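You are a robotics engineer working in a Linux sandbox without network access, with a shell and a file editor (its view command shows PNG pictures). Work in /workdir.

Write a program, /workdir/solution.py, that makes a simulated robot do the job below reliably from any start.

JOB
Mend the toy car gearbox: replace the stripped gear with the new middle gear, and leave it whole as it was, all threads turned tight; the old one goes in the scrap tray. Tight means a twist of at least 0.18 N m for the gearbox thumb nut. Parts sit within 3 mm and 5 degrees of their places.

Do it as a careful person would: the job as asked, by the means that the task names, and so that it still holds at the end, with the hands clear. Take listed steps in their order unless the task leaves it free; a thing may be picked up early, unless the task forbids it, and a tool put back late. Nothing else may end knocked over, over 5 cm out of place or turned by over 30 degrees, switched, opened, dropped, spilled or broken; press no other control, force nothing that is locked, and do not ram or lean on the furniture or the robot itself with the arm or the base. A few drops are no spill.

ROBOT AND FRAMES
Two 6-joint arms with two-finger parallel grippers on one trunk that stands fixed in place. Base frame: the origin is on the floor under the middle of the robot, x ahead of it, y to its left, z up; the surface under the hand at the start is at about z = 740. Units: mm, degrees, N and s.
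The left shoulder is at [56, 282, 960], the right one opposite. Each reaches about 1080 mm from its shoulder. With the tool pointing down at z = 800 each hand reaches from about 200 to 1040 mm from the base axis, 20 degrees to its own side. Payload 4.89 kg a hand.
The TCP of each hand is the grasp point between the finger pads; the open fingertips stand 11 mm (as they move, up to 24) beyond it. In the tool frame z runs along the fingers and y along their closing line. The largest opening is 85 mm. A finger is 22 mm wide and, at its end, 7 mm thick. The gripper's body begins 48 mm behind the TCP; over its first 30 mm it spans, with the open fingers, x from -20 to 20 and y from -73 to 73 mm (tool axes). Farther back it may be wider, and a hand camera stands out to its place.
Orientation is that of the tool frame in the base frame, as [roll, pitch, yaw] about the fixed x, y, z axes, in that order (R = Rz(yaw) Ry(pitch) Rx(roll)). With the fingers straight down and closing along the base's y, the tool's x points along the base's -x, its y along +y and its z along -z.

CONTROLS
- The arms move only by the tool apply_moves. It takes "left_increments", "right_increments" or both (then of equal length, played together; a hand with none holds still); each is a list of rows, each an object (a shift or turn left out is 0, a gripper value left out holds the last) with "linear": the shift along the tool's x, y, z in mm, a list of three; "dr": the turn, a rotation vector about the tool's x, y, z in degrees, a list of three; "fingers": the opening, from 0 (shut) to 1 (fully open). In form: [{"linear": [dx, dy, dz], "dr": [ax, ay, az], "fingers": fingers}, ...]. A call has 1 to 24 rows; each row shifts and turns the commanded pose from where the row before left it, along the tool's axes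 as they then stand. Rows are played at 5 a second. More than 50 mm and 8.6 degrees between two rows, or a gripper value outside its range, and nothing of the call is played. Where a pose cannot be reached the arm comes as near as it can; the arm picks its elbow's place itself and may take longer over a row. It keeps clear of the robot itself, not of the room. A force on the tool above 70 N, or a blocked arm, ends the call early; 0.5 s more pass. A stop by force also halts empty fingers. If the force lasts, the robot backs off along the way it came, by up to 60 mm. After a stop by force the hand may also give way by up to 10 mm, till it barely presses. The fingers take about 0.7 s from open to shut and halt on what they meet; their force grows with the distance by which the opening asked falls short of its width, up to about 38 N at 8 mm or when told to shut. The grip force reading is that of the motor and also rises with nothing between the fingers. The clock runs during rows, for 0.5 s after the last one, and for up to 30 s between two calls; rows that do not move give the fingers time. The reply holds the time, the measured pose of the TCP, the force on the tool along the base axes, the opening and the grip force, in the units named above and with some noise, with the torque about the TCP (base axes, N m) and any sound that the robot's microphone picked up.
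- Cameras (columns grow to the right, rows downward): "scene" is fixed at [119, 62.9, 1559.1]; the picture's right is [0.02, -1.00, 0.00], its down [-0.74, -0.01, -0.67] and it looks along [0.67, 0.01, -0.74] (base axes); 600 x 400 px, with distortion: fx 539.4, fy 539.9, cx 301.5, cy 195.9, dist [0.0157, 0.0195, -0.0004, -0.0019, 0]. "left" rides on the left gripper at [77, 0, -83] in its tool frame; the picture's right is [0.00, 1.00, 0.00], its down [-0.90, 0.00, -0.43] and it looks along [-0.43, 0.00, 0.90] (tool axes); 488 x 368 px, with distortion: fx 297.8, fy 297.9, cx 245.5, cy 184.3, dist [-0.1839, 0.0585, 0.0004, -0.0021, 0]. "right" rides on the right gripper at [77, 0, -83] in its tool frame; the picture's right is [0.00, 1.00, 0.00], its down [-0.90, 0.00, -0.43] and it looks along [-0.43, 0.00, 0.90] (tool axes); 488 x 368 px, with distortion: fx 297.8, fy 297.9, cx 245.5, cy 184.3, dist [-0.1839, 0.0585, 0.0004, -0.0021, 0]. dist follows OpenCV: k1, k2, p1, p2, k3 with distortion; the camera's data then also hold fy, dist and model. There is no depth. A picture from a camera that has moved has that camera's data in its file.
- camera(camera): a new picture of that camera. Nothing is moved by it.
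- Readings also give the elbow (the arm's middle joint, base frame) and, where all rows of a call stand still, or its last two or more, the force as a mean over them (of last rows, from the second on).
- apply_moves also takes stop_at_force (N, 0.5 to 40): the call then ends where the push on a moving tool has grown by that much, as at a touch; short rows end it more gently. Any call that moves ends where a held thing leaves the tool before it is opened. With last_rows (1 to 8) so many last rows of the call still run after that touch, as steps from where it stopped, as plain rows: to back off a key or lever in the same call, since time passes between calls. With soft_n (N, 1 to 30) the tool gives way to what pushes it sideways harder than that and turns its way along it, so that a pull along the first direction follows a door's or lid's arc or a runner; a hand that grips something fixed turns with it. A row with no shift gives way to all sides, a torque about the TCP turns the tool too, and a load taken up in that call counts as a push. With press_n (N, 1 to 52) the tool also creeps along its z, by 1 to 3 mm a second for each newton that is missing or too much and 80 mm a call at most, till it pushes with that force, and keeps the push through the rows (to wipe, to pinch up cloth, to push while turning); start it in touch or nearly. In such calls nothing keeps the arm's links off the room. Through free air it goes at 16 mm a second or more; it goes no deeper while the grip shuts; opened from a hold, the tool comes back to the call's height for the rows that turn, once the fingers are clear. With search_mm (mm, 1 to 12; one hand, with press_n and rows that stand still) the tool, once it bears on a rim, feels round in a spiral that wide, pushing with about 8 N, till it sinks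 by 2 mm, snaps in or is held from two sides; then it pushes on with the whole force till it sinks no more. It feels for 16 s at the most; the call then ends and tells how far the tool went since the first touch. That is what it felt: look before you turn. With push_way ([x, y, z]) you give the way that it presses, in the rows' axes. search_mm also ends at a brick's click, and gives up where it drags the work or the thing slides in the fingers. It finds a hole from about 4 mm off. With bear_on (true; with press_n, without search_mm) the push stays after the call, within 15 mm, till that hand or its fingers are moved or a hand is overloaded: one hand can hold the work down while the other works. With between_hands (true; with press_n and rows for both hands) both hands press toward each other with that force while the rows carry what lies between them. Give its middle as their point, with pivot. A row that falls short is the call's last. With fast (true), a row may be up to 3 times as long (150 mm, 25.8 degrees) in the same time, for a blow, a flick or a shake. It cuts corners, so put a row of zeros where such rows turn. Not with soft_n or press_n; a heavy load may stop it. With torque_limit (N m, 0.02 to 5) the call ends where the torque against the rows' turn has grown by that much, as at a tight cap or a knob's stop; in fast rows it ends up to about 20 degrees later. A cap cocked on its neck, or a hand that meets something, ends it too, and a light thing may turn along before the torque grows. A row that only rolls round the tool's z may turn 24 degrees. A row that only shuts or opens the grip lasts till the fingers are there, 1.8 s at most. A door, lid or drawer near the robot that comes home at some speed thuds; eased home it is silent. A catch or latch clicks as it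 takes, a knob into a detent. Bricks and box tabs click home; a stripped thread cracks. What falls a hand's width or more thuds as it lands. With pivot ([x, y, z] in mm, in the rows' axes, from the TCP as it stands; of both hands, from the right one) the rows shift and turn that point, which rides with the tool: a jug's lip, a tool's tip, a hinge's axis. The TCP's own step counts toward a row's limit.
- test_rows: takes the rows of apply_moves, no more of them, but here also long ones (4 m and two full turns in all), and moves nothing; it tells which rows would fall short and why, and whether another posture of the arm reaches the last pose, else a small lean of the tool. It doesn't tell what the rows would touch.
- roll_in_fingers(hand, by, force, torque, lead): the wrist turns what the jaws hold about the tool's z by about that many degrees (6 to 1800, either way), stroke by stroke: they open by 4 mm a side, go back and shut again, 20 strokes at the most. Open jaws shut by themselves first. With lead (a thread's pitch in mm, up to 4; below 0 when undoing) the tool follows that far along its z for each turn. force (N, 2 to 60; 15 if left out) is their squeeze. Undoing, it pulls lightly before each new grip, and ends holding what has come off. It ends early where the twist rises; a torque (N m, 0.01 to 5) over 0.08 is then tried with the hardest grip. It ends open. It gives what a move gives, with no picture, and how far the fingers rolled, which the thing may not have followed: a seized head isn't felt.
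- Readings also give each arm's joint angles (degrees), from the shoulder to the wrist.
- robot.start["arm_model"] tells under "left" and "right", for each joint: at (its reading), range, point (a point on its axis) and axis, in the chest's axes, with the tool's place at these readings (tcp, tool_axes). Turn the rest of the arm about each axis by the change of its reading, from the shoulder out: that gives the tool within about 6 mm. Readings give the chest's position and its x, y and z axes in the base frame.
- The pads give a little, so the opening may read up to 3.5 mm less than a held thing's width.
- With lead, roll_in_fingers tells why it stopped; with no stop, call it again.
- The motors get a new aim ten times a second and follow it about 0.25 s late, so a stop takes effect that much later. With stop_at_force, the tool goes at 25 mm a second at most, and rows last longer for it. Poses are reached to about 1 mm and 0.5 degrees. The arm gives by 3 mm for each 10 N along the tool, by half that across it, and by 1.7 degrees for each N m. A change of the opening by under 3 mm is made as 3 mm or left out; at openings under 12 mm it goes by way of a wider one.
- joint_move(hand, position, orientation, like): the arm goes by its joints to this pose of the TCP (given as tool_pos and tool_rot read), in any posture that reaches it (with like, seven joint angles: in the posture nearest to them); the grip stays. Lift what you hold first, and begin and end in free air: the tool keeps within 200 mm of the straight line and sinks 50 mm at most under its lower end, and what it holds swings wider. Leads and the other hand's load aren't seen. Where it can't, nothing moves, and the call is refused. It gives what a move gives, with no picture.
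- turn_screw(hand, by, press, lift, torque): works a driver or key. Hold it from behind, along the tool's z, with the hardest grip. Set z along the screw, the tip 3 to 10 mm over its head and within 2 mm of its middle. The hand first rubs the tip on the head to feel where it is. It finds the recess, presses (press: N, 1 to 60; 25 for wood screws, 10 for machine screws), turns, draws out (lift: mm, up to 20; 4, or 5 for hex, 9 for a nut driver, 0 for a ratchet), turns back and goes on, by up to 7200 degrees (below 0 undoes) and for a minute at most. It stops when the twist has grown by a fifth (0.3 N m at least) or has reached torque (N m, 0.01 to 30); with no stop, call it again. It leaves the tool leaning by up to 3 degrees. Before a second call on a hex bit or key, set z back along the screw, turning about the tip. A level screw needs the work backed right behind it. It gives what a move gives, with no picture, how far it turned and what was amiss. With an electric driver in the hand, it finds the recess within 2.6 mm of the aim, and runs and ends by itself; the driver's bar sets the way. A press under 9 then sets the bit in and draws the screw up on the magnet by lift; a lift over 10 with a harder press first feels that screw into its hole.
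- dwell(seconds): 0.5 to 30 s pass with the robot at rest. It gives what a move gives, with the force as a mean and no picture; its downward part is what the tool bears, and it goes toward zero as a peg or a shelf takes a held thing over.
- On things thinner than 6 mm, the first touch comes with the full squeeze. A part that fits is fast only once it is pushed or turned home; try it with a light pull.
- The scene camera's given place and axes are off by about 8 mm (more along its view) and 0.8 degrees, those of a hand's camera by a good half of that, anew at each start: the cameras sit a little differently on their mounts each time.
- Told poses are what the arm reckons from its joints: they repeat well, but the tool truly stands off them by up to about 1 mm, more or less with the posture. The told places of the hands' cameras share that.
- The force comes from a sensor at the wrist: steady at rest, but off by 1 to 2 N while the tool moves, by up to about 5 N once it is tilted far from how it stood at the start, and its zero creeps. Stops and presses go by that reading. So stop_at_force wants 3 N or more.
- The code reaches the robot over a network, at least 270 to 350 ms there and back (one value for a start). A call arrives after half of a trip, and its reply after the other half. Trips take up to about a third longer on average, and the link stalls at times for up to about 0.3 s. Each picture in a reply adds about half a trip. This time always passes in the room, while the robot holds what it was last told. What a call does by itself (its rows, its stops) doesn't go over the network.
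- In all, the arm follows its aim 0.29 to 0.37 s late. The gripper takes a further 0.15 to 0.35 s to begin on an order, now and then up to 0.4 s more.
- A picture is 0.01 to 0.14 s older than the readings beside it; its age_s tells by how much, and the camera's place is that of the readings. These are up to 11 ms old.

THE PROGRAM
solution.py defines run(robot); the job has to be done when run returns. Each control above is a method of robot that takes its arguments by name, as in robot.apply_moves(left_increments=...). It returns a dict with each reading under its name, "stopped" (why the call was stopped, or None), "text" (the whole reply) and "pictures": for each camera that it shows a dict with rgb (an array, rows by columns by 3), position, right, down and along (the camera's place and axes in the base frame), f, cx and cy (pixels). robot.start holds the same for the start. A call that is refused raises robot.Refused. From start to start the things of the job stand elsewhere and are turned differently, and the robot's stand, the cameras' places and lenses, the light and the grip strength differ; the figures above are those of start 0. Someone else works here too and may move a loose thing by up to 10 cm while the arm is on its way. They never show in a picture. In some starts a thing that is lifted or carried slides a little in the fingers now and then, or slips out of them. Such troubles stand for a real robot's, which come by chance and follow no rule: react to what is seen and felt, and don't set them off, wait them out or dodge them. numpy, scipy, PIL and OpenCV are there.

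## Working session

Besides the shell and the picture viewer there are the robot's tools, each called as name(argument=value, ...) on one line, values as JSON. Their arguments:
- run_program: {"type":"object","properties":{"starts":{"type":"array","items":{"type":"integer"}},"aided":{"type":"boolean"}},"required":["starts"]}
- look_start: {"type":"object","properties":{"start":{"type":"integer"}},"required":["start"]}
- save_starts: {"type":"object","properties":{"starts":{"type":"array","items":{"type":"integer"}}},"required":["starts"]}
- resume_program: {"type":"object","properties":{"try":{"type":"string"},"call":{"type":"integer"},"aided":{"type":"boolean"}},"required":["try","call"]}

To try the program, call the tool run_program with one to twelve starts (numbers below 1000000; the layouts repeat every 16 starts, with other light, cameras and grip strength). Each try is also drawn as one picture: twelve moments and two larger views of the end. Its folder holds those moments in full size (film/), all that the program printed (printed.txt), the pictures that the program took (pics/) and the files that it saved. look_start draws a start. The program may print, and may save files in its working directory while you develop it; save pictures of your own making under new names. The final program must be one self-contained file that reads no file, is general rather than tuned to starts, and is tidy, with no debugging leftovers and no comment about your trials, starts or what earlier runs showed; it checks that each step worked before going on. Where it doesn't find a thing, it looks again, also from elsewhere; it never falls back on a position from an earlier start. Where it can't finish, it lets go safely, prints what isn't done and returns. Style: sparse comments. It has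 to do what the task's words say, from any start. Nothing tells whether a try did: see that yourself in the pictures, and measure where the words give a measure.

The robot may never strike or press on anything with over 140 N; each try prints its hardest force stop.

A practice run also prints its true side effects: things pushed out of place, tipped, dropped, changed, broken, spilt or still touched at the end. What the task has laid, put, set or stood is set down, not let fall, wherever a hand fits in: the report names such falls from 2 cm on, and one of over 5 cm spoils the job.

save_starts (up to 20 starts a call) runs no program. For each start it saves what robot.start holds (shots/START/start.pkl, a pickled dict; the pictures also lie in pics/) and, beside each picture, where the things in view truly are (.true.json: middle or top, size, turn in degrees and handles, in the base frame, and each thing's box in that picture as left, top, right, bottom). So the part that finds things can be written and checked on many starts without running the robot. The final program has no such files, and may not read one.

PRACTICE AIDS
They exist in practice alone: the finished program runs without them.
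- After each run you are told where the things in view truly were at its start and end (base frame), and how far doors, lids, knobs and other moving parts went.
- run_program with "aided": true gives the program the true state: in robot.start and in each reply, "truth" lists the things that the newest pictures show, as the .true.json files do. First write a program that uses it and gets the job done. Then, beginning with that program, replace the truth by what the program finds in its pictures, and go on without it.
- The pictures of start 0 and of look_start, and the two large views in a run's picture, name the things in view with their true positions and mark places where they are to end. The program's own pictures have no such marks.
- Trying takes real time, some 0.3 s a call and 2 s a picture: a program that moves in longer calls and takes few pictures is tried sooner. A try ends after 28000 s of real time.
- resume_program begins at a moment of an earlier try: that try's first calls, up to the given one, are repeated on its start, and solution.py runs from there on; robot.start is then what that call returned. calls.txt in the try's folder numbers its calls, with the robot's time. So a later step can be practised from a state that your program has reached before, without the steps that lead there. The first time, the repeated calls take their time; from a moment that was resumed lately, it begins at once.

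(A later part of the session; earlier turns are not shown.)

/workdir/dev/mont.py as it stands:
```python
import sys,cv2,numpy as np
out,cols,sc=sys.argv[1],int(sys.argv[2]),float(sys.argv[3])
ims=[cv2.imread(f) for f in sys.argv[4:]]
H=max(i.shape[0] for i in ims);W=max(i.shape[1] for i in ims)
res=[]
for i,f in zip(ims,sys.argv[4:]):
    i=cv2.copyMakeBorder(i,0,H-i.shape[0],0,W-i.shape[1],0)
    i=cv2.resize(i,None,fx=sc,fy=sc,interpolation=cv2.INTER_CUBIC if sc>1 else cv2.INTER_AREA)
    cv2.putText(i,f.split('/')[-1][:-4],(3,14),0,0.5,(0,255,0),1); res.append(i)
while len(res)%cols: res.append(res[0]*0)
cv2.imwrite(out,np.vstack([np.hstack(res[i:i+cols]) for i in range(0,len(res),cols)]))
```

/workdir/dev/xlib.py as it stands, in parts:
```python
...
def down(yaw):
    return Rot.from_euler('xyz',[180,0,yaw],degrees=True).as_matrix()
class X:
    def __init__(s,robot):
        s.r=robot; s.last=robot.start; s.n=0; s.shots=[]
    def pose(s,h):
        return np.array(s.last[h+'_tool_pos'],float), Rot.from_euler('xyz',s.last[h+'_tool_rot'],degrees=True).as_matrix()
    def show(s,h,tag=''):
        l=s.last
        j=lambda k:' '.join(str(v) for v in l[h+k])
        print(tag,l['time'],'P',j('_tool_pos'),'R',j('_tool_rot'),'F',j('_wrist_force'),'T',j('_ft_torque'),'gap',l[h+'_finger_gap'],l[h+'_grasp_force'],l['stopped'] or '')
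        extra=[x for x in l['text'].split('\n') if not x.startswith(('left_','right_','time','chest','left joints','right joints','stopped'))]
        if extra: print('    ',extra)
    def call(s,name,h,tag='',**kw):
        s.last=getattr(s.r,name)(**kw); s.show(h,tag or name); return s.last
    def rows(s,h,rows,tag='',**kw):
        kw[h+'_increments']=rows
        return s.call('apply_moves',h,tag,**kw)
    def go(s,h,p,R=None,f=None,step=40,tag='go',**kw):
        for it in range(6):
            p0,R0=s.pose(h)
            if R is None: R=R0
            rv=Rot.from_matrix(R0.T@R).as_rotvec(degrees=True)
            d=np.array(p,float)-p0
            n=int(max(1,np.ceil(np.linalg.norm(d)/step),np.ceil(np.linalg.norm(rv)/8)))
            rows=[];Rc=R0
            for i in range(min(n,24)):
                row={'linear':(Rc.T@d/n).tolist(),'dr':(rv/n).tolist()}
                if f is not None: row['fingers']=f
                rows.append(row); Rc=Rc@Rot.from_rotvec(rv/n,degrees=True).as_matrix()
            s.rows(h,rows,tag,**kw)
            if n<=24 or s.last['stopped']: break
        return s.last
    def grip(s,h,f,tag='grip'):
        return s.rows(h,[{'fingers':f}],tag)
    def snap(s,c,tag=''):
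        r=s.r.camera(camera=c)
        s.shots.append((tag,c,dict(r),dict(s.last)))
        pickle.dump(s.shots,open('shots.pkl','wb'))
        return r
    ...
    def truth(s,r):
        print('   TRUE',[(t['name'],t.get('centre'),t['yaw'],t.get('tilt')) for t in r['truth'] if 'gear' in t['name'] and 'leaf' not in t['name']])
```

```bash
cd /workdir; cat $(ls -d runs/* | tail -1)/printed.txt
```

```text
 260.0 P 664.6 77.9 824.3 R -177.2 -1.4 -51.6 F -0.4 0.1 -0.5 T -0.04 -0.08 0.0 gap 25.0 32.6 it has come off its thread and is still held
     ['fingers rolled: -130.0', 'strokes: 2']
go 261.5 P 664.9 77.7 880.5 R -177.3 -1.4 -51.6 F -0.5 -0.1 -0.8 T 0.0 -0.1 0.01 gap 25.0 32.7 
go 266.0 P 664.6 77.8 880.6 R -179.9 -0.1 -179.9 F 0.5 0.0 -0.3 T -0.04 0.04 0.01 gap 25.0 33.1 
go 268.1 P 640.1 189.9 880.3 R -179.9 -0.1 -179.9 F 0.0 -0.2 0.3 T 0.01 -0.03 0.0 gap 25.0 33.2 
go 269.8 P 639.4 190.2 780.1 R -180.0 -0.1 -179.9 F 0.1 -0.3 0.6 T 0.06 0.0 0.01 gap 25.0 32.8 
zero 271.1 P 639.5 190.2 780.3 R -180.0 -0.1 -179.9 F 0.4 -0.4 0.8 T 0.07 0.04 0.02 gap 25.0 32.6 
zero 272.4 P 639.5 190.2 780.2 R -180.0 -0.2 -179.9 F -0.1 0.0 1.1 T 0.01 -0.03 0.01 gap 25.0 33.1 
zero 273.6 P 639.5 190.2 780.2 R -180.0 -0.2 -179.9 F 0.0 -0.4 0.8 T 0.07 -0.01 0.01 gap 25.0 32.8 
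x.3 274.8 P 639.5 190.2 780.3 R -180.0 -0.1 -179.9 F 0.2 0.0 0.5 T 0.01 0.01 0.02 gap 25.0 32.9 
x.3 276.1 P 639.5 190.2 780.3 R -180.0 -0.1 -179.9 F 0.1 -0.5 0.5 T 0.08 -0.01 0.01 gap 25.0 32.7 
x.3 277.5 P 639.5 190.2 780.3 R -180.0 -0.1 -179.9 F 0.0 -0.4 0.4 T 0.07 -0.02 0.02 gap 25.0 33.4 
x.3 278.7 P 638.9 190.6 780.2 R -180.0 -0.1 -179.9 F 0.2 -0.3 0.5 T 0.06 0.01 0.01 gap 25.0 32.8 
y-.3 279.9 P 639.0 190.4 780.3 R -180.0 -0.2 -179.9 F -0.1 -0.2 0.4 T 0.03 -0.03 0.01 gap 25.0 32.9 
y-.3 281.3 P 638.6 189.5 780.1 R -180.0 -0.1 -179.9 F 0.0 -0.1 0.4 T -0.01 -0.02 0.0 gap 25.0 32.6 
y-.3 282.5 P 638.6 189.5 780.2 R -180.0 -0.2 -179.9 F -0.4 -0.1 0.6 T 0.0 -0.07 0.0 gap 25.0 32.2 
y-.3 283.8 P 638.6 189.5 780.1 R -180.0 -0.2 -179.9 F 0.0 0.0 0.3 T -0.02 -0.02 0.0 gap 25.0 32.5 
go 285.6 P 640.1 189.4 768.3 R -180.0 -0.1 -179.9 F 0.6 0.0 1.2 T 0.0 -0.02 0.0 gap 25.0 32.8 stopped in row 1 (left hand): the force on the tool changed by as much as was asked; the commanded pose now lies on the row's line, as far along as the tool got
zero 286.8 P 639.9 189.3 768.3 R -180.0 -0.2 -179.9 F 0.5 0.1 0.6 T -0.03 0.04 0.0 gap 25.0 32.5 
grip 288.5 P 639.9 189.4 768.3 R -180.0 -0.2 -179.9 F 0.0 0.1 0.6 T -0.01 -0.04 0.0 gap 42.9 0.0 
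go 290.1 P 639.5 189.6 879.8 R -180.0 -0.1 -179.9 F 0.0 0.0 0.0 T -0.02 -0.02 -0.02 gap 42.9 0.0 
   TRUE [('gearbox base', [672.0, 37.0, 766.0], -174.0, 0), ('middle gear', [748.0, -174.0, 750.0], 84.0, 0), ('drive gear', [621.0, 32.0, 782.0], -174.0, 0), ('gearbox cover', [672.0, 37.0, 793.0], -174.0, 0), ('gearbox thumb nut', [639.0, 189.0, 748.0], -180.0, 0), ('gearbox thumb nut', [675.0, -3.0, 793.0], -174.0, 0)]
go 292.7 P 674.7 -3.2 879.8 R 179.8 0.1 -179.9 F 0.0 0.1 0.1 T -0.02 -0.02 0.01 gap 42.9 0.0 
   TRUE [('gearbox base', [672.0, 37.0, 766.0], -174.0, 0), ('middle gear', [748.0, -174.0, 750.0], 84.0, 0), ('drive gear', [621.0, 32.0, 782.0], -174.0, 0), ('gearbox cover', [672.0, 37.0, 793.0], -174.0, 0), ('gearbox thumb nut', [639.0, 189.0, 748.0], -180.0, 0), ('gearbox thumb nut', [675.0, -3.0, 793.0], -174.0, 0)]
go 294.9 P 675.0 -2.3 812.2 R 179.9 0.1 -179.9 F 0.2 -0.7 0.5 T 0.09 0.01 0.01 gap 42.9 0.0 
go 296.1 P 675.4 -3.4 812.1 R -179.6 -0.1 179.6 F -0.4 -0.2 0.4 T 0.02 -0.07 0.01 gap 42.9 0.0 
roll_in_fingers 367.2 P 674.7 -4.4 815.2 R -179.3 -0.5 -50.2 F -0.3 0.1 -0.2 T -0.01 -0.06 0.0 gap 37.8 0.0 
     ['fingers rolled: -850.0', 'strokes: 6']
90.12412667274475
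roll_in_fingers 434.3 P 673.8 -3.5 816.8 R -179.5 -0.1 -50.5 F 0.0 -0.1 0.0 T -0.02 -0.01 0.04 gap 37.8 0.2 
     ['fingers rolled: -720.0', 'strokes: 5']
171.10449934005737
roll_in_fingers 498.4 P 674.7 -4.3 823.6 R -179.4 -0.2 -50.7 F -0.3 0.1 -0.2 T 0.0 -0.06 -0.01 gap 25.0 33.1 it has come off its thread and is still held
     ['fingers rolled: -720.0', 'strokes: 5']
247.91571021080017
go 499.9 P 674.7 -4.1 880.1 R -179.4 -0.2 -50.7 F -0.5 -0.2 -0.3 T -0.01 -0.09 -0.01 gap 25.0 32.6 
go 504.4 P 674.6 -4.5 880.4 R -179.8 0.1 180.0 F 0.1 0.1 0.0 T -0.03 -0.01 0.0 gap 25.0 32.6 
   TRUE [('gearbox base', [671.0, 36.0, 766.0], -174.0, 0), ('middle gear', [748.0, -174.0, 750.0], 84.0, 0), ('drive gear', [620.0, 30.0, 782.0], -174.0, 0), ('gearbox cover', [671.0, 36.0, 793.0], -174.0, 0), ('gearbox thumb nut', [639.0, 189.0, 748.0], -180.0, 0), ('gearbox thumb nut', [676.0, -5.0, 861.0], -180.0, 1)]
go 507.1 P 699.9 190.6 880.4 R -179.8 0.1 -179.9 F 0.0 -0.2 -0.2 T 0.01 -0.01 0.01 gap 25.0 32.7 
go 508.7 P 700.6 190.4 780.0 R -179.8 0.1 -179.9 F 0.1 0.1 0.2 T -0.01 -0.02 0.0 gap 25.0 32.8 
go 510.6 P 700.2 189.8 767.9 R -179.8 0.1 -179.9 F 0.2 -0.3 1.1 T 0.01 -0.05 0.03 gap 25.0 32.3 stopped in row 1 (left hand): the force on the tool changed by as much as was asked; the commanded pose now lies on the row's line, as far along as the tool got
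grip 512.2 P 700.2 189.8 767.9 R -179.8 0.1 -179.9 F 0.0 0.1 0.1 T -0.03 -0.02 0.03 gap 42.9 0.0 
go 514.0 P 700.1 190.0 900.0 R -179.8 0.1 -179.9 F -0.5 0.0 -0.6 T -0.01 -0.09 0.0 gap 42.9 0.0 
go 516.5 P 679.7 39.4 899.6 R -179.9 0.0 -179.9 F 0.2 0.1 -0.1 T -0.04 0.02 0.0 gap 85.0 0.1 
   TRUE [('gearbox base', [671.0, 36.0, 766.0], -174.0, 0), ('middle gear', [748.0, -174.0, 750.0], 84.0, 0), ('drive gear', [620.0, 30.0, 782.0], -174.0, 0), ('gearbox cover', [671.0, 36.0, 793.0], -174.0, 0), ('gearbox thumb nut', [639.0, 189.0, 748.0], -180.0, 0), ('gearbox thumb nut', [701.0, 190.0, 748.0], -180.0, 0)]
```

```bash
cd /workdir; cat > dev/cam.py <<'EOF'
import numpy as np, cv2, pickle
from scipy.spatial.transform import Rotation as Rot
def campose(p):
    R=np.array([p['right'],p['down'],p['along']],float).T
    u,_,v=np.linalg.svd(R); return np.array(p['position'],float),u@v
def K(p): return np.array([[p['f'],0,p['cx']],[0,p['fy'],p['cy']],[0,0,1.]])
def proj(p,P,d=np.zeros(6)):
    c,R=campose(p); c=c+R@d[:3]; R=R@Rot.from_rotvec(d[3:],degrees=True).as_matrix()
    q=(np.asarray(P,float).reshape(-1,3)-c)@R
    return cv2.projectPoints(q,np.zeros(3),np.zeros(3),K(p),np.array(p['dist'],float))[0].reshape(-1,2)
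def rect(p,c,yaw,z,w,h,res,d=np.zeros(6)):
    xs=np.arange(-w/2,w/2,res); ys=np.arange(h/2,-h/2,-res); X,Y=np.meshgrid(xs,ys); a=np.radians(yaw)
    P=np.stack([c[0]+X*np.cos(a)-Y*np.sin(a),c[1]+X*np.sin(a)+Y*np.cos(a),X*0+z],-1)
    uv=proj(p,P,d).reshape(*X.shape,2).astype(np.float32)
    return cv2.remap(p['rgb'],uv[...,0],uv[...,1],cv2.INTER_CUBIC)
EOF
python3 - <<'EOF'
import sys; sys.path.insert(0,'dev')
from cam import *
np.set_printoptions(precision=2,suppress=True)
S=pickle.load(open('runs/003_start2/shots.pkl','rb'))
for tag,c,r,l in S:
    p=r['pictures'][c]; cp,cR=campose(p)
    tp=np.array(l['left_tool_pos']); tR=Rot.from_euler('xyz',l['left_tool_rot'],degrees=True).as_matrix()
    print(tp,l['left_tool_rot'],tR.T@(cp-tp),Rot.from_matrix(tR.T@cR).as_euler('xyz',degrees=True),p['age_s'])
for s in range(16):
    d=pickle.load(open(f'shots/{s}/start.pkl','rb'))
    o=[]
    for c in ('left','right'):
        p=d['pictures'][c]; cp,cR=campose(p)
        tp=np.array(d[c+'_tool_pos']); tR=Rot.from_euler('xyz',d[c+'_tool_rot'],degrees=True).as_matrix()
        o+=[tR.T@(cp-tp),Rot.from_matrix(tR.T@cR).as_euler('xyz',degrees=True)]
    print(s,*o,p['f'],p['cx'],p['cy'],p['dist'])
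EOF
```

```text
[ 671.1   39.2 1000.2] [179.9, 0.0, -180.0] [ 76.    -0.05 -83.6 ] [-25.49  -0.1   90.03] 0.128
[671.5  39.2 899.7] [-180.0, 0.0, -180.0] [ 75.9  -0.5 -83.8] [-25.49   0.02  90.03] 0.121
[671.5  39.2 870.1] [179.8, 0.0, -87.0] [ 76.41   0.19 -83.8 ] [-25.54   0.01  90.05] 0.104
[671.5  39.2 870.1] [-179.8, 0.0, -177.1] [ 76.    -0.25 -83.7 ] [-25.48   0.01  89.95] 0.104
[671.5  38.8 870.1] [-180.0, 0.1, 93.1] [ 76.09  -0.38 -83.83] [-25.45  -0.04  89.97] 0.128
[ 749.1 -174.5  800.6] [179.8, -0.2, -180.0] [ 75.59  -0.11 -83.14] [-25.49   0.01  90.  ] 0.133
[ 748.1 -173.9  799.5] [180.0, 0.2, 180.0] [ 76.01  -0.3  -83.87] [-25.51  -0.01  89.99] 0.118
[ 748.1 -173.8  799.5] [180.0, 0.2, 180.0] [ 76.01  -0.4  -83.87] [-25.5   -0.    89.99] 0.108
[ 843.2 -166.5  945.1] [-177.8, 18.8, 139.5] [ 76.17  -0.52 -83.76] [-25.49  -0.03  89.94] 0.123
[ 765.4 -231.6  954.3] [-179.2, 22.9, 129.8] [ 75.66   0.16 -83.97] [-25.44  -0.1   90.05] 0.133
[ 853.1 -130.7  879.9] [-179.8, 25.0, 125.0] [ 76.12  -0.48 -84.04] [-25.43   0.01  90.02] 0.117
[ 704.1 -233.   880.3] [180.0, 25.0, 125.0] [ 76.03   0.19 -83.89] [-25.42  -0.15  90.06] 0.135
0 [ 76.1   -0.07 -83.8 ] [-25.46  -0.07  90.07] [ 76.1   1.3 -83.6] [-25.49  -0.04  90.05] 297.8 245.5 184.3 [-0.18  0.06  0.   -0.    0.  ]
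1 [ 76.1   -0.12 -83.5 ] [-25.52   0.11  90.08] [ 75.8    1.45 -83.5 ] [-25.52   0.11  90.02] 297.8 245.5 184.3 [-0.18  0.06  0.   -0.    0.  ]
2 [ 75.9  -0.2 -83.9] [-25.49   0.    90.04] [ 75.81   1.27 -83.47] [-25.45   0.04  90.01] 297.8 245.5 184.3 [-0.18  0.06  0.   -0.    0.  ]
3 [ 76.   -0.2 -83.9] [-25.41   0.07  90.02] [ 76.1   1.3 -83.6] [-25.45   0.11  89.99] 297.8 245.5 184.3 [-0.18  0.06  0.   -0.    0.  ]
4 [ 75.85  -0.3  -83.73] [-25.46  -0.02  89.98] [ 76.    1.3 -83.6] [-25.46   0.02  89.97] 297.8 245.5 184.3 [-0.18  0.06  0.   -0.    0.  ]
5 [ 76.    -0.27 -83.9 ] [-25.4   -0.05  90.  ] [ 75.9   1.4 -83.7] [-25.37  -0.09  89.94] 297.8 245.5 184.3 [-0.18  0.06  0.   -0.    0.  ]
6 [ 76.   -0.2 -84. ] [-25.58  -0.    89.96] [ 75.85   1.2  -83.33] [-25.52  -0.06  89.97] 297.8 245.5 184.3 [-0.18  0.06  0.   -0.    0.  ]
7 [ 75.8  -0.  -83.8] [-25.51  -0.04  89.96] [ 76.    1.1 -83.4] [-25.53   0.04  89.95] 297.8 245.5 184.3 [-0.18  0.06  0.   -0.    0.  ]
8 [ 76.   -0.2 -83.5] [-25.43  -0.07  90.03] [ 76.1   1.4 -83.7] [-25.44  -0.04  89.99] 297.8 245.5 184.3 [-0.18  0.06  0.   -0.    0.  ]
9 [ 75.8  -0.2 -83.7] [-25.46  -0.06  89.99] [ 76.1   1.3 -83.7] [-25.53  -0.03  89.99] 297.8 245.5 184.3 [-0.18  0.06  0.   -0.    0.  ]
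10 [ 75.   -0.2 -82. ] [-25.5    0.05  89.97] [ 76.05   1.   -83.63] [-25.54   0.04  89.99] 297.8 245.5 184.3 [-0.18  0.06  0.   -0.    0.  ]
11 [ 75.9   0.  -84. ] [-25.5   -0.04  90.03] [ 76.1   1.3 -83.6] [-25.56  -0.06  90.02] 297.8 245.5 184.3 [-0.18  0.06  0.   -0.    0.  ]
12 [ 75.9   0.1 -83.8] [-25.5   -0.05  90.04] [ 76.04   1.37 -83.57] [-25.55   0.02  90.07] 297.8 245.5 184.3 [-0.18  0.06  0.   -0.    0.  ]
13 [ 76.15  -0.2  -83.73] [-25.48  -0.07  90.08] [ 75.95   1.13 -83.83] [-25.46  -0.1   90.06] 297.8 245.5 184.3 [-0.18  0.06  0.   -0.    0.  ]
14 [ 75.9  -0.2 -83.7] [-25.42   0.1   89.97] [ 75.9   1.5 -83.7] [-25.42   0.14  90.02] 297.8 245.5 184.3 [-0.18  0.06  0.   -0.    0.  ]
15 [ 76.05  -0.2  -83.53] [-25.48  -0.13  90.02] [ 76.2    1.43 -83.9 ] [-25.52  -0.05  90.02] 297.8 245.5 184.3 [-0.18  0.06  0.   -0.    0.  ]
```

```bash
cd /workdir; python3 - <<'EOF'
import sys; sys.path.insert(0,'dev')
from cam import *
from scipy.optimize import least_squares
np.set_printoptions(precision=2,suppress=True)
S=pickle.load(open('runs/003_start2/shots.pkl','rb'))
P=[s[2]['pictures']['left'] for s in S[:5]]
# montage coordinates (2x) of: nut A(y=79), nut B, red, motor boss top
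obs={0:[(568,257),(409,266),(482,157),(496,409)],1:[(1581-976,331),(1351-976,343),(1456-976,186),(1477-976,555)],
2:[(493,1222-736),(493,981-736),(653,1107-736),(238,1185-736)],3:[(1600-976,1111-736),(1333-976,1112-736),(1465-976,937-736),(1468-976,1362-736)],4:[(485,245),(489,488),(325,374),(742,441)]}
def res(v):
    d=v[:6].copy(); X=v[6:].reshape(4,3); r=[]
    for i,o in obs.items(): r.append((proj(P[i],X,d)-(np.array(o)/2-0.25)).ravel())
    return np.r_[np.concatenate(r),(X[:2,2].mean()-802)*3,d[:3]/10]
v=least_squares(res,np.r_[np.zeros(6),668,79,802,673,-1,802,621,36,796,730,42,839]).x
print(v[:6],v[6:].reshape(4,3),np.abs(res(v)).max())
X=v[6:].reshape(4,3); c=X[:2].mean(0); e=X[0]-X[1]; yaw=np.degrees(np.arctan2(e[1],e[0]))+90; print(c,yaw,np.linalg.norm(e))
a=np.radians(yaw); print((X-c)@np.array([[np.cos(a),-np.sin(a),0],[np.sin(a),np.cos(a),0],[0,0,1]]))
ims=[rect(P[i],c,yaw,z,220,130,0.25,v[:6]) for i,z in ((2,785),(3,785),(2,833),(4,833))]
cv2.imwrite('pics/m.png',np.vstack([np.hstack(ims[:2]),np.hstack(ims[2:])])[:,:,::-1])
EOF
```

```text
[-0.15  1.55 -4.37  0.33  0.22  0.62] [[668.45  78.09 801.97]
 [672.24  -0.36 802.02]
 [621.17  36.43 797.9 ]
 [732.82  42.15 839.18]] 0.8199282582291687
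[670.34  38.86 801.99] 182.77280776416907 78.54313100623679
[[ -0.   -39.27  -0.03]
 [  0.    39.27   0.03]
 [ 49.23   0.05  -4.1 ]
 [-62.56  -0.26  37.19]]
```

View /workdir/pics/m.png

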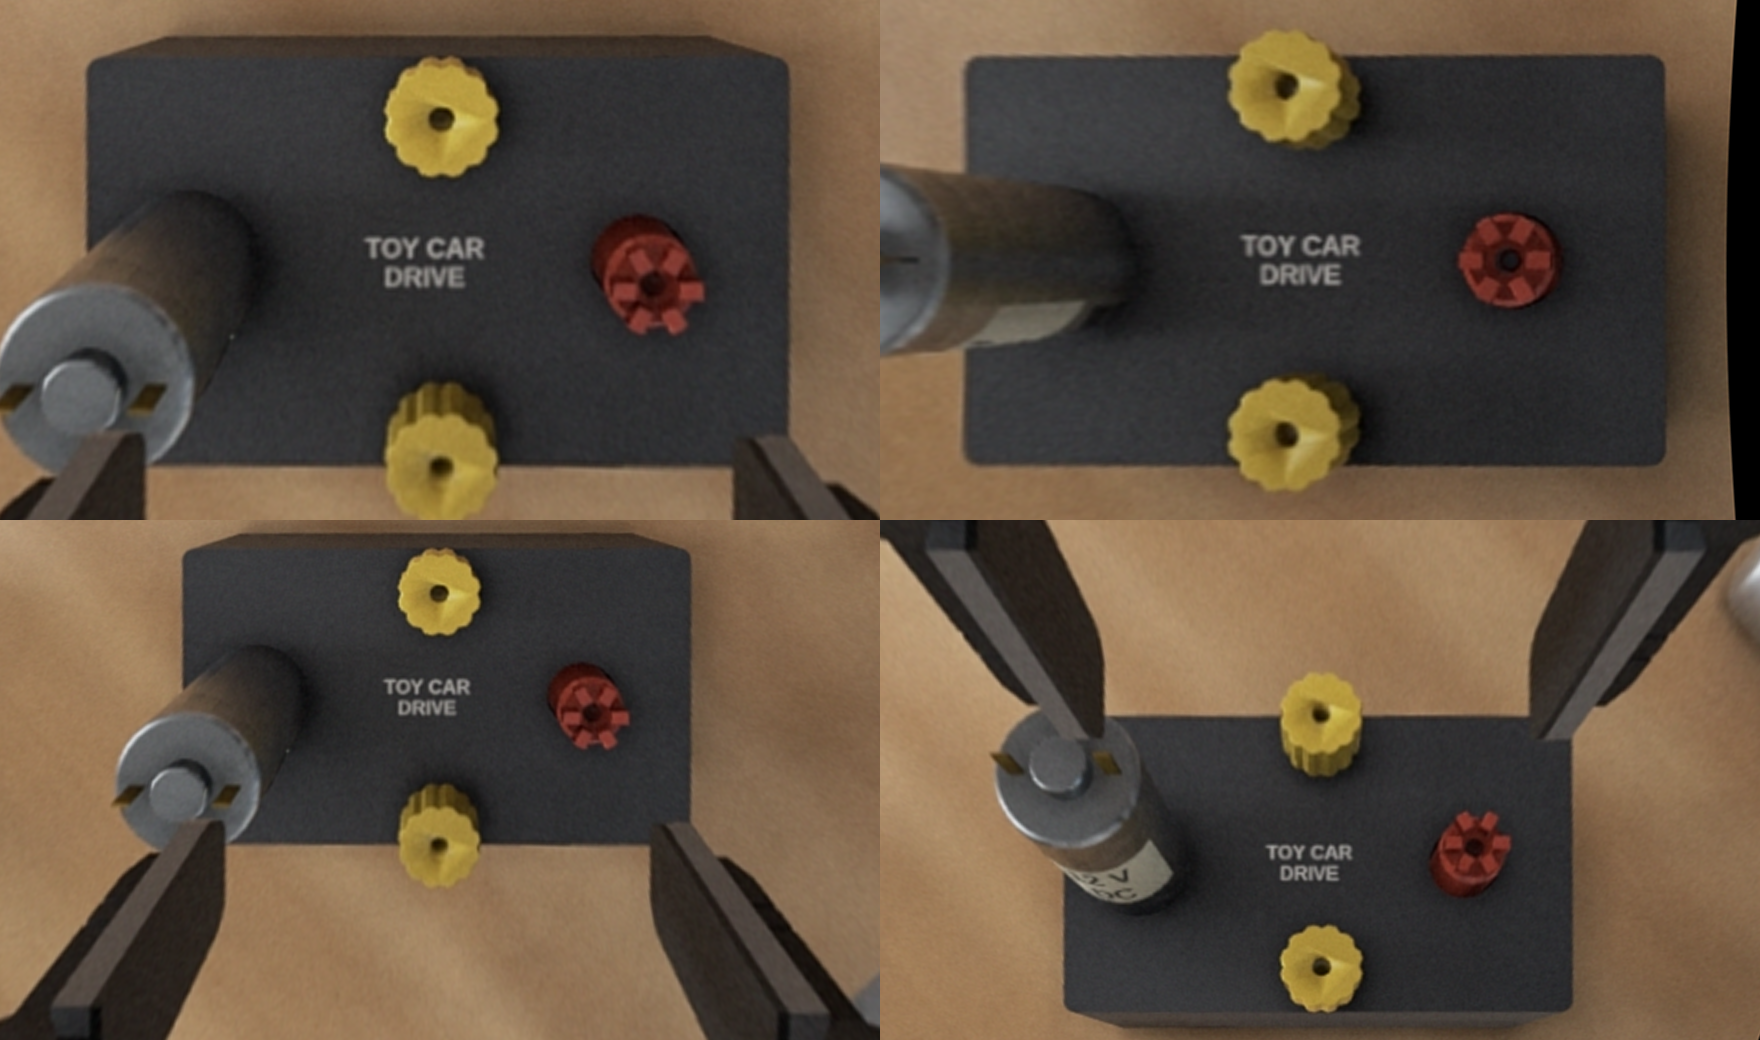

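```bash
cd /workdir; python3 - <<'EOF'
import sys; sys.path.insert(0,'dev')
from cam import *
ims=[]
for s in range(16):
    d=pickle.load(open(f'shots/{s}/start.pkl','rb'))
    im=rect(d['pictures']['scene'],[680,0],-90,740,1100,900,2.3).copy()
    for x in range(300,1101,100):
        for y in range(-500,501,100):
            cv2.circle(im,(int((550-y)/2.3),int((450-(x-680))/2.3)),1 if (x,y)!=(700,0) else 3,(0,255,0),-1)
    cv2.putText(im,str(s),(3,20),0,0.7,(0,255,0),2)
    ims.append(im)
cv2.imwrite('pics/m.png',np.vstack([np.hstack(ims[i:i+4]) for i in range(0,16,4)])[:,:,::-1])
EOF
```

```text
(no output)
```

View /workdir/pics/m.png

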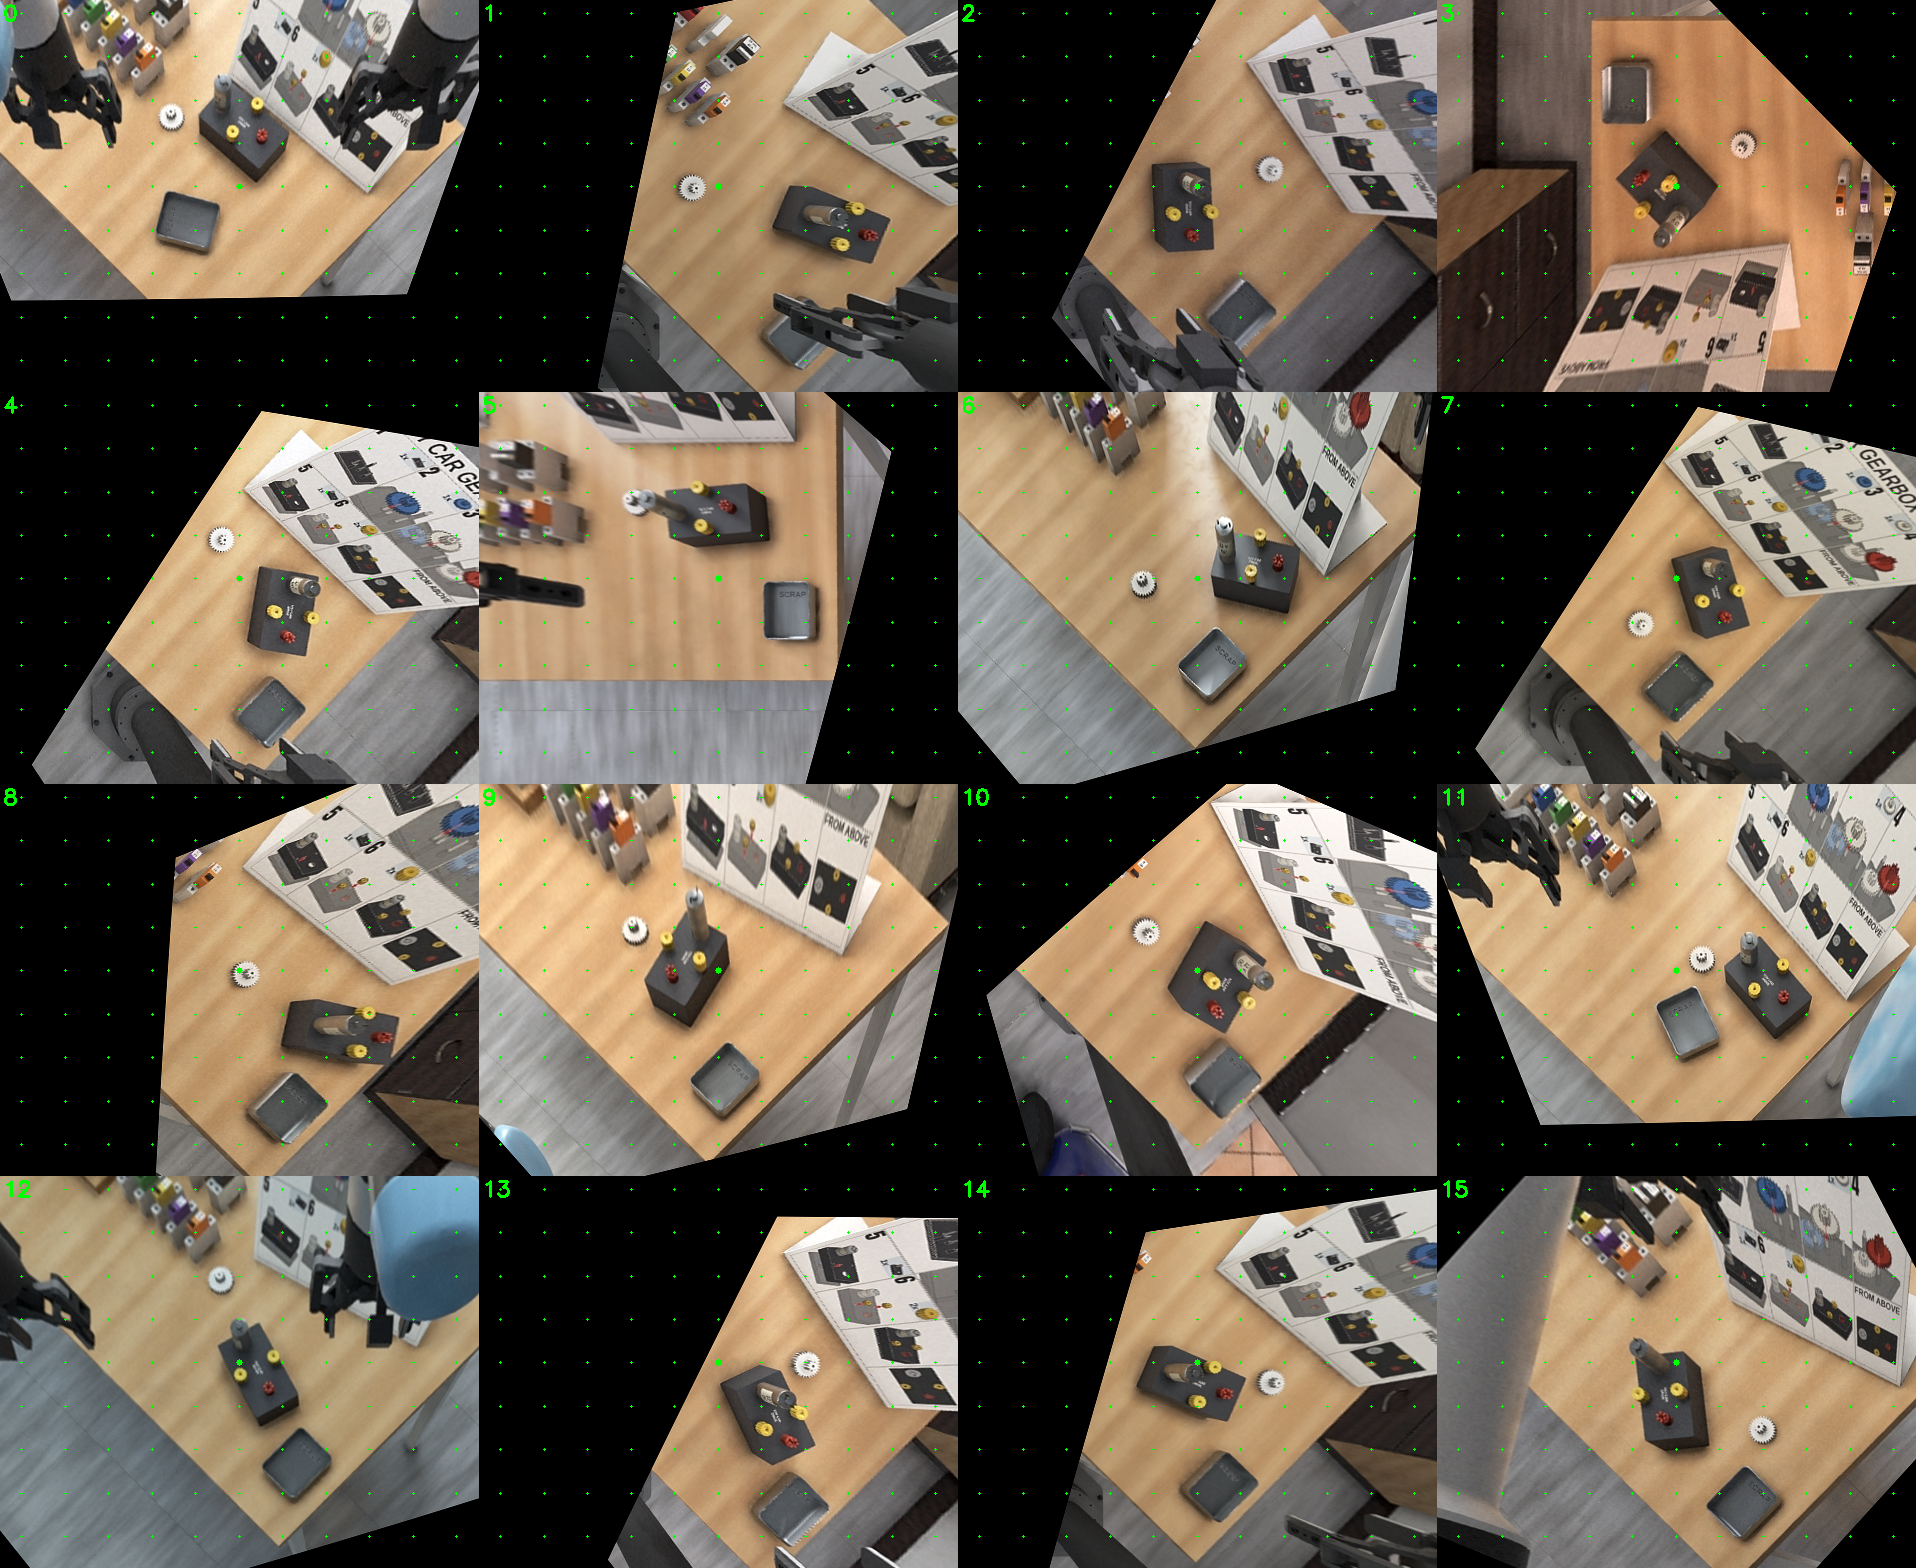

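```bash
cd /workdir; python3 - <<'EOF'
s=open('dev/xlib.py').read()
s=s.replace("s.r=robot; s.last=robot.start; s.n=0; s.shots=[]","s.r=robot; s.last=robot.start; s.n=0; s.shots=[]; s.cmd={}")
s=s.replace("p0,R0=s.pose(h)\n            if R","p0,R0=s.cmd.get(h) or s.pose(h)\n            if R")
s=s.replace("s.rows(h,rows,tag,**kw)\n","s.rows(h,rows,tag,**kw)\n            s.cmd[h]=(np.array(p,float),R) if n<=24 and not s.last['stopped'] else None\n")
s=s.replace("s.last=getattr(s.r,name)(**kw);","s.cmd[h]=None; s.last=getattr(s.r,name)(**kw);")
s=s.replace("        return s.rows(h,[{'fingers':f}],tag)","        c=s.cmd.get(h); s.rows(h,[{'fingers':f}],tag); s.cmd[h]=c")
s=s.replace("l['stopped'] or '')","(l['stopped'] or '')[:70])")
open('dev/xlib.py','w').write(s)
EOF
cat > dev/e4.py <<'EOF'
def run(robot):
    x=X(robot); h='left'
    R=down(-174); m=np.array([734.6,42.7])
    x.go(h,[*m,900],R,f=0.7); x.snap(h)
    x.go(h,[*m,818],R); x.snap(h)
    x.grip(h,0.0); x.snap(h)
    x.rows(h,[{}]*3)
    x.go(h,[*m,826],R,step=2)
    x.rows(h,[{}]*3); x.truth(x.snap(h))
    x.go(h,[*m,850],R,step=4); x.truth(x.snap(h))
    x.go(h,[*m,900],R,step=10); x.truth(x.snap(h)); x.snap('scene')
    x.rows(h,[{}]*3)
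    q=np.array([669,-125])
    x.go(h,[*q,900],R,step=20)
    x.go(h,[*q,830],R,step=20)
    x.go(h,[*q,790],R,stop_at_force=3); x.truth(x.snap(h))
    x.grip(h,0.7)
    x.go(h,[*q,900],R,step=20); x.truth(x.snap(h))
    for yaw in (-174,-84,96):
        x.go(h,[671,36,860],down(yaw),f=1); x.truth(x.snap(h))
    x.snap('scene')
EOF
cat dev/xlib.py dev/e4.py > solution.py
```

```text
(no output)
```

resume_program(try="005_start2", call=56, aided=true)

```text
start 2: the program ran to its end; ended at 564 s after 30 calls; force stops 0; side effects: none; picture: runs/006_start2/film.png
truly, at the start (base frame, mm): gearbox base middle [671.0, 39.0, 766.0], turned -177.0 degrees; middle gear middle [748.0, -174.0, 750.0], turned 84.0 degrees; drive gear middle [621.0, 36.0, 782.0], turned -177.0 degrees; gearbox cover middle [671.0, 39.0, 793.0], turned -177.0 degrees; gearbox thumb nut middle [668.0, 79.0, 793.0], turned -177.0 degrees; gearbox thumb nut middle [673.0, -1.0, 793.0], turned -177.0 degrees; scrap tray inside top [424.0, -99.0, 744.0], turned -135.0 degrees; gearbox leaflet middle [876.0, -321.0, 873.0], turned -145.0 degrees; circuit breaker middle [916.0, 110.0, 777.0], turned -135.0 degrees; circuit breaker middle [946.0, 150.0, 777.0], turned -135.0 degrees; scrap tray middle [424.0, -99.0, 751.0], turned -135.0 degrees
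truly, at the end (base frame, mm): gearbox base middle [671.0, 36.0, 766.0], turned -174.0 degrees; first gear middle [696.0, 39.0, 758.0], turned -173.0 degrees; middle gear middle [748.0, -174.0, 750.0], turned 84.0 degrees; drive gear middle [620.0, 30.0, 782.0], turned -174.0 degrees; gearbox cover middle [605.0, -133.0, 786.0], turned -173.0 degrees; gearbox thumb nut middle [639.0, 189.0, 748.0], turned -180.0 degrees; gearbox thumb nut middle [701.0, 190.0, 748.0], turned -180.0 degrees; stripped gear middle [658.0, 35.0, 768.0], turned -174.0 degrees; scrap tray inside top [424.0, -99.0, 744.0], turned -135.0 degrees; circuit breaker middle [916.0, 110.0, 777.0], turned -135.0 degrees; scrap tray middle [424.0, -99.0, 751.0], turned -135.0 degrees; circuit breaker middle [946.0, 150.0, 777.0], turned -135.0 degrees; gearbox leaflet middle [876.0, -321.0, 873.0], turned -145.0 degrees; circuit breaker middle [985.0, 182.0, 777.0], turned -135.0 degrees; earth leakage switch middle [1032.0, 57.0, 777.0], turned -135.0 degrees; circuit breaker middle [1018.0, 219.0, 777.0], turned -135.0 degrees
 gear', [748.0, -174.0, 750.0], 84.0, 0), ('drive gear', [620.0, 30.0, 782.0], -174.0, 0), ('gearbox cover', [606.0, -133.0, 786.0], -173.0, 0), ('gearbox thumb nut', [639.0, 189.0, 748.0], -180.0, 0), ('gearbox thumb nut', [701.0, 190.0, 748.0], -180.0, 0), ('stripped gear', [658.0, 35.0, 768.0], -174.0, 0)]
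grip 547.4 P 668.9 -125.0 812.3 R -179.9 -0.2 -173.6 F -0.2 -0.2 0.1 T 0.04 -0.07 0.01 gap 59.3 0.0 
go 549.4 P 668.9 -125.2 900.1 R -179.8 -0.1 -174.1 F -0.5 -0.2 -0.4 T 0.03 -0.08 0.01 gap 59.3 0.0 
   TRUE [('gearbox base', [671.0, 36.0, 766.0], -174.0, 0), ('first gear', [696.0, 39.0, 758.0], -173.0, 0), ('middle gear', [748.0, -174.0, 750.0], 84.0, 0), ('drive gear', [620.0, 30.0, 782.0], -174.0, 0), ('gearbox cover', [605.0, -133.0, 786.0], -173.0, 0), ('gearbox thumb nut', [639.0, 189.0, 748.0], -180.0, 0), ('gearbox thumb nut', [701.0, 190.0, 748.0], -180.0, 0), ('stripped gear', [658.0, 35.0, 768.0], -174.0, 0)]
go 552.0 P 671.8 36.3 859.8 R 180.0 0.2 -174.2 F 0.4 -0.4 0.0 T 0.06 0.02 0.0 gap 85.0 0.0 
   TRUE [('gearbox base', [671.0, 36.0, 766.0], -174.0, 0), ('first gear', [696.0, 39.0, 758.0], -173.0, 0), ('middle gear', [748.0, -174.0, 750.0], 84.0, 0), ('drive gear', [620.0, 30.0, 782.0], -174.0, 0), ('gearbox cover', [605.0, -133.0, 786.0], -173.0, 0), ('gearbox thumb nut', [639.0, 189.0, 748.0], -180.0, 0), ('gearbox thumb nut', [701.0, 190.0, 748.0], -180.0, 0), ('stripped gear', [658.0, 35.0, 768.0], -174.0, 0)]
go 556.0 P 671.7 36.0 859.8 R -179.9 0.2 -84.1 F 0.0 -0.1 -0.2 T 0.01 -0.01 0.0 gap 85.0 0.0 
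   TRUE [('gearbox base', [671.0, 36.0, 766.0], -174.0, 0), ('first gear', [696.0, 39.0, 758.0], -173.0, 0), ('middle gear', [748.0, -174.0, 750.0], 84.0, 0), ('drive gear', [620.0, 30.0, 782.0], -174.0, 0), ('gearbox cover', [605.0, -133.0, 786.0], -173.0, 0), ('gearbox thumb nut', [639.0, 189.0, 748.0], -180.0, 0), ('gearbox thumb nut', [701.0, 190.0, 748.0], -180.0, 0), ('stripped gear', [658.0, 35.0, 768.0], -174.0, 0)]
go 562.3 P 672.3 36.0 860.0 R 179.8 0.2 95.8 F 0.2 -0.1 0.3 T 0.0 0.01 0.02 gap 85.0 0.1 
   TRUE [('gearbox base', [671.0, 36.0, 766.0], -174.0, 0), ('first gear', [696.0, 39.0, 758.0], -173.0, 0), ('middle gear', [748.0, -174.0, 750.0], 84.0, 0), ('drive gear', [620.0, 30.0, 782.0], -174.0, 0), ('gearbox cover', [605.0, -133.0, 786.0], -173.0, 0), ('gearbox thumb nut', [639.0, 189.0, 748.0], -180.0, 0), ('gearbox thumb nut', [701.0, 190.0, 748.0], -180.0, 0), ('stripped gear', [658.0, 35.0, 768.0], -174.0, 0)]
```

```bash
cd /workdir; tail -4 runs/005_start2/calls.txt; cat $(ls -d runs/* | tail -1)/printed.txt | cut -c1-420
```

```text
54 512.2 s apply_moves
55 514.0 s apply_moves
56 516.5 s apply_moves
57 516.9 s camera
go 518.7 P 734.4 42.9 899.7 R -180.0 0.0 -174.1 F -0.5 -0.2 0.0 T 0.03 -0.07 0.0 gap 59.3 0.1 
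go 520.9 P 734.9 42.7 818.2 R -180.0 0.0 -174.1 F -0.2 -0.1 0.4 T -0.01 -0.04 -0.01 gap 59.3 0.1 
grip 523.8 P 734.8 42.8 818.1 R -180.0 0.0 -174.1 F -0.3 0.0 0.7 T -0.01 -0.05 0.0 gap 36.7 32.6 
apply_moves 525.9 P 734.8 42.8 818.1 R -180.0 0.0 -174.1 F -0.1 -0.4 0.4 T 0.05 -0.02 -0.01 gap 36.7 32.6 
go 527.9 P 734.5 43.0 826.0 R -180.0 0.2 -174.1 F -0.3 0.4 -3.4 T -0.04 -0.13 -0.01 gap 36.7 32.0 
apply_moves 529.6 P 734.6 43.0 826.4 R -180.0 0.2 -174.1 F -0.1 0.4 -3.1 T -0.04 -0.12 0.01 gap 36.7 32.6 
   TRUE [('gearbox base', [671.0, 36.0, 766.0], -174.0, 0), ('middle gear', [748.0, -174.0, 750.0], 84.0, 0), ('drive gear', [620.0, 30.0, 782.0], -174.0, 0), ('gearbox cover', [671.0, 36.0, 800.0], -174.0, 0), ('gearbox thumb nut', [639.0, 189.0, 748.0], -180.0, 0), ('gearbox thumb nut', [701.0, 190.0, 748.0], -180.0, 0)]
go 532.4 P 734.6 42.9 849.6 R 179.8 -0.1 -174.1 F 0.3 0.0 -3.3 T -0.03 -0.05 -0.01 gap 36.7 32.5 
   TRUE [('gearbox base', [671.0, 36.0, 766.0], -174.0, 0), ('middle gear', [748.0, -174.0, 750.0], 84.0, 0), ('drive gear', [620.0, 30.0, 782.0], -174.0, 0), ('gearbox cover', [670.0, 36.0, 824.0], -174.0, 0), ('gearbox thumb nut', [639.0, 189.0, 748.0], -180.0, 0), ('gearbox thumb nut', [701.0, 190.0, 748.0], -180.0, 0)]
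go 535.0 P 734.7 42.8 899.3 R 179.8 -0.1 -174.1 F 0.2 -0.1 -3.2 T 0.0 -0.06 0.0 gap 36.7 32.7 
   TRUE [('gearbox base', [671.0, 36.0, 766.0], -174.0, 0), ('middle gear', [748.0, -174.0, 750.0], 84.0, 0), ('drive gear', [620.0, 30.0, 782.0], -174.0, 0), ('gearbox cover', [671.0, 36.0, 874.0], -174.0, 0), ('gearbox thumb nut', [639.0, 189.0, 748.0], -180.0, 0), ('gearbox thumb nut', [701.0, 190.0, 748.0], -180.0, 0)]
apply_moves 537.8 P 734.7 42.8 899.3 R 179.8 -0.1 -174.1 F 0.0 -0.4 -3.6 T 0.04 -0.11 0.01 gap 36.7 32.9 
go 540.9 P 669.1 -125.0 900.3 R -179.9 -0.2 -173.6 F 0.1 0.1 -2.9 T -0.01 -0.07 0.01 gap 36.7 32.8 
go 542.7 P 669.4 -125.6 830.5 R -179.9 -0.2 -173.6 F 0.1 0.3 -2.7 T -0.02 -0.08 0.01 gap 36.7 32.4 
go 544.9 P 669.7 -125.6 812.3 R -179.9 -0.2 -173.6 F 0.0 0.1 -2.2 T 0.0 -0.13 -0.01 gap 36.7 32.2 stopped in row 1 (left hand): the force on the tool changed by as much
   TRUE [('gearbox base', [671.0, 36.0, 766.0], -174.0, 0), ('first gear', [696.0, 39.0, 758.0], -173.0, 0), ('middle gear', [748.0, -174.0, 750.0], 84.0, 0), ('drive gear', [620.0, 30.0, 782.0], -174.0, 0), ('gearbox cover', [606.0, -133.0, 786.0], -173.0, 0), ('gearbox thumb nut', [639.0, 189.0, 748.0], -180.0, 0), ('gearbox thumb nut', [701.0, 190.0, 748.0], -180.0, 0), ('stripped gear', [658.0, 35.0, 768.0], -174
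grip 547.4 P 668.9 -125.0 812.3 R -179.9 -0.2 -173.6 F -0.2 -0.2 0.1 T 0.04 -0.07 0.01 gap 59.3 0.0 
go 549.4 P 668.9 -125.2 900.1 R -179.8 -0.1 -174.1 F -0.5 -0.2 -0.4 T 0.03 -0.08 0.01 gap 59.3 0.0 
   TRUE [('gearbox base', [671.0, 36.0, 766.0], -174.0, 0), ('first gear', [696.0, 39.0, 758.0], -173.0, 0), ('middle gear', [748.0, -174.0, 750.0], 84.0, 0), ('drive gear', [620.0, 30.0, 782.0], -174.0, 0), ('gearbox cover', [605.0, -133.0, 786.0], -173.0, 0), ('gearbox thumb nut', [639.0, 189.0, 748.0], -180.0, 0), ('gearbox thumb nut', [701.0, 190.0, 748.0], -180.0, 0), ('stripped gear', [658.0, 35.0, 768.0], -174
go 552.0 P 671.8 36.3 859.8 R 180.0 0.2 -174.2 F 0.4 -0.4 0.0 T 0.06 0.02 0.0 gap 85.0 0.0 
   TRUE [('gearbox base', [671.0, 36.0, 766.0], -174.0, 0), ('first gear', [696.0, 39.0, 758.0], -173.0, 0), ('middle gear', [748.0, -174.0, 750.0], 84.0, 0), ('drive gear', [620.0, 30.0, 782.0], -174.0, 0), ('gearbox cover', [605.0, -133.0, 786.0], -173.0, 0), ('gearbox thumb nut', [639.0, 189.0, 748.0], -180.0, 0), ('gearbox thumb nut', [701.0, 190.0, 748.0], -180.0, 0), ('stripped gear', [658.0, 35.0, 768.0], -174
go 556.0 P 671.7 36.0 859.8 R -179.9 0.2 -84.1 F 0.0 -0.1 -0.2 T 0.01 -0.01 0.0 gap 85.0 0.0 
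   TRUE [('gearbox base', [671.0, 36.0, 766.0], -174.0, 0), ('first gear', [696.0, 39.0, 758.0], -173.0, 0), ('middle gear', [748.0, -174.0, 750.0], 84.0, 0), ('drive gear', [620.0, 30.0, 782.0], -174.0, 0), ('gearbox cover', [605.0, -133.0, 786.0], -173.0, 0), ('gearbox thumb nut', [639.0, 189.0, 748.0], -180.0, 0), ('gearbox thumb nut', [701.0, 190.0, 748.0], -180.0, 0), ('stripped gear', [658.0, 35.0, 768.0], -174
go 562.3 P 672.3 36.0 860.0 R 179.8 0.2 95.8 F 0.2 -0.1 0.3 T 0.0 0.01 0.02 gap 85.0 0.1 
   TRUE [('gearbox base', [671.0, 36.0, 766.0], -174.0, 0), ('first gear', [696.0, 39.0, 758.0], -173.0, 0), ('middle gear', [748.0, -174.0, 750.0], 84.0, 0), ('drive gear', [620.0, 30.0, 782.0], -174.0, 0), ('gearbox cover', [605.0, -133.0, 786.0], -173.0, 0), ('gearbox thumb nut', [639.0, 189.0, 748.0], -180.0, 0), ('gearbox thumb nut', [701.0, 190.0, 748.0], -180.0, 0), ('stripped gear', [658.0, 35.0, 768.0], -174
```

```bash
cd /workdir; F=($(ls runs/006_start2/pics/*left.png)); echo ${#F[@]}; python3 dev/mont.py pics/m.png 3 1.35 ${F[1]} ${F[3]} ${F[4]} ${F[5]} ${F[6]} ${F[8]};  python3 - <<'EOF'
import sys; sys.path.insert(0,'dev')
from cam import *
S=pickle.load(open('runs/006_start2/shots.pkl','rb'))
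print([t for t in S[-2][2]['truth'] if 'gear' in t['name'] and 'gearbox' not in t['name']])
ims=[cv2.resize(s[2]['pictures']['left']['rgb'][0:300,60:430],None,fx=2.6,fy=2.6,interpolation=cv2.INTER_CUBIC) for s in S[-4:-2]]
cv2.imwrite('pics/m2.png',np.hstack(ims)[:,:,::-1])
EOF
```

```text
11
[{'name': 'first gear', 'centre': [696.0, 39.0, 758.0], 'size': [60.0, 60.0, 20.0], 'yaw': -173.0, 'tilt': 0, 'foot_top_z': [748.0, 768.0]}, {'name': 'middle gear', 'centre': [748.0, -174.0, 750.0], 'size': [60.0, 60.0, 20.0], 'yaw': 84.0, 'tilt': 0, 'foot_top_z': [740.0, 760.0]}, {'name': 'drive gear', 'centre': [620.0, 30.0, 782.0], 'size': [60.0, 60.0, 28.0], 'yaw': -174.0, 'tilt': 0, 'foot_top_z': [768.0, 796.0]}, {'name': 'stripped gear', 'centre': [658.0, 35.0, 768.0], 'size': [60.0, 60.0, 20.0], 'yaw': -174.0, 'tilt': 0, 'foot_top_z': [758.0, 778.0]}]
```

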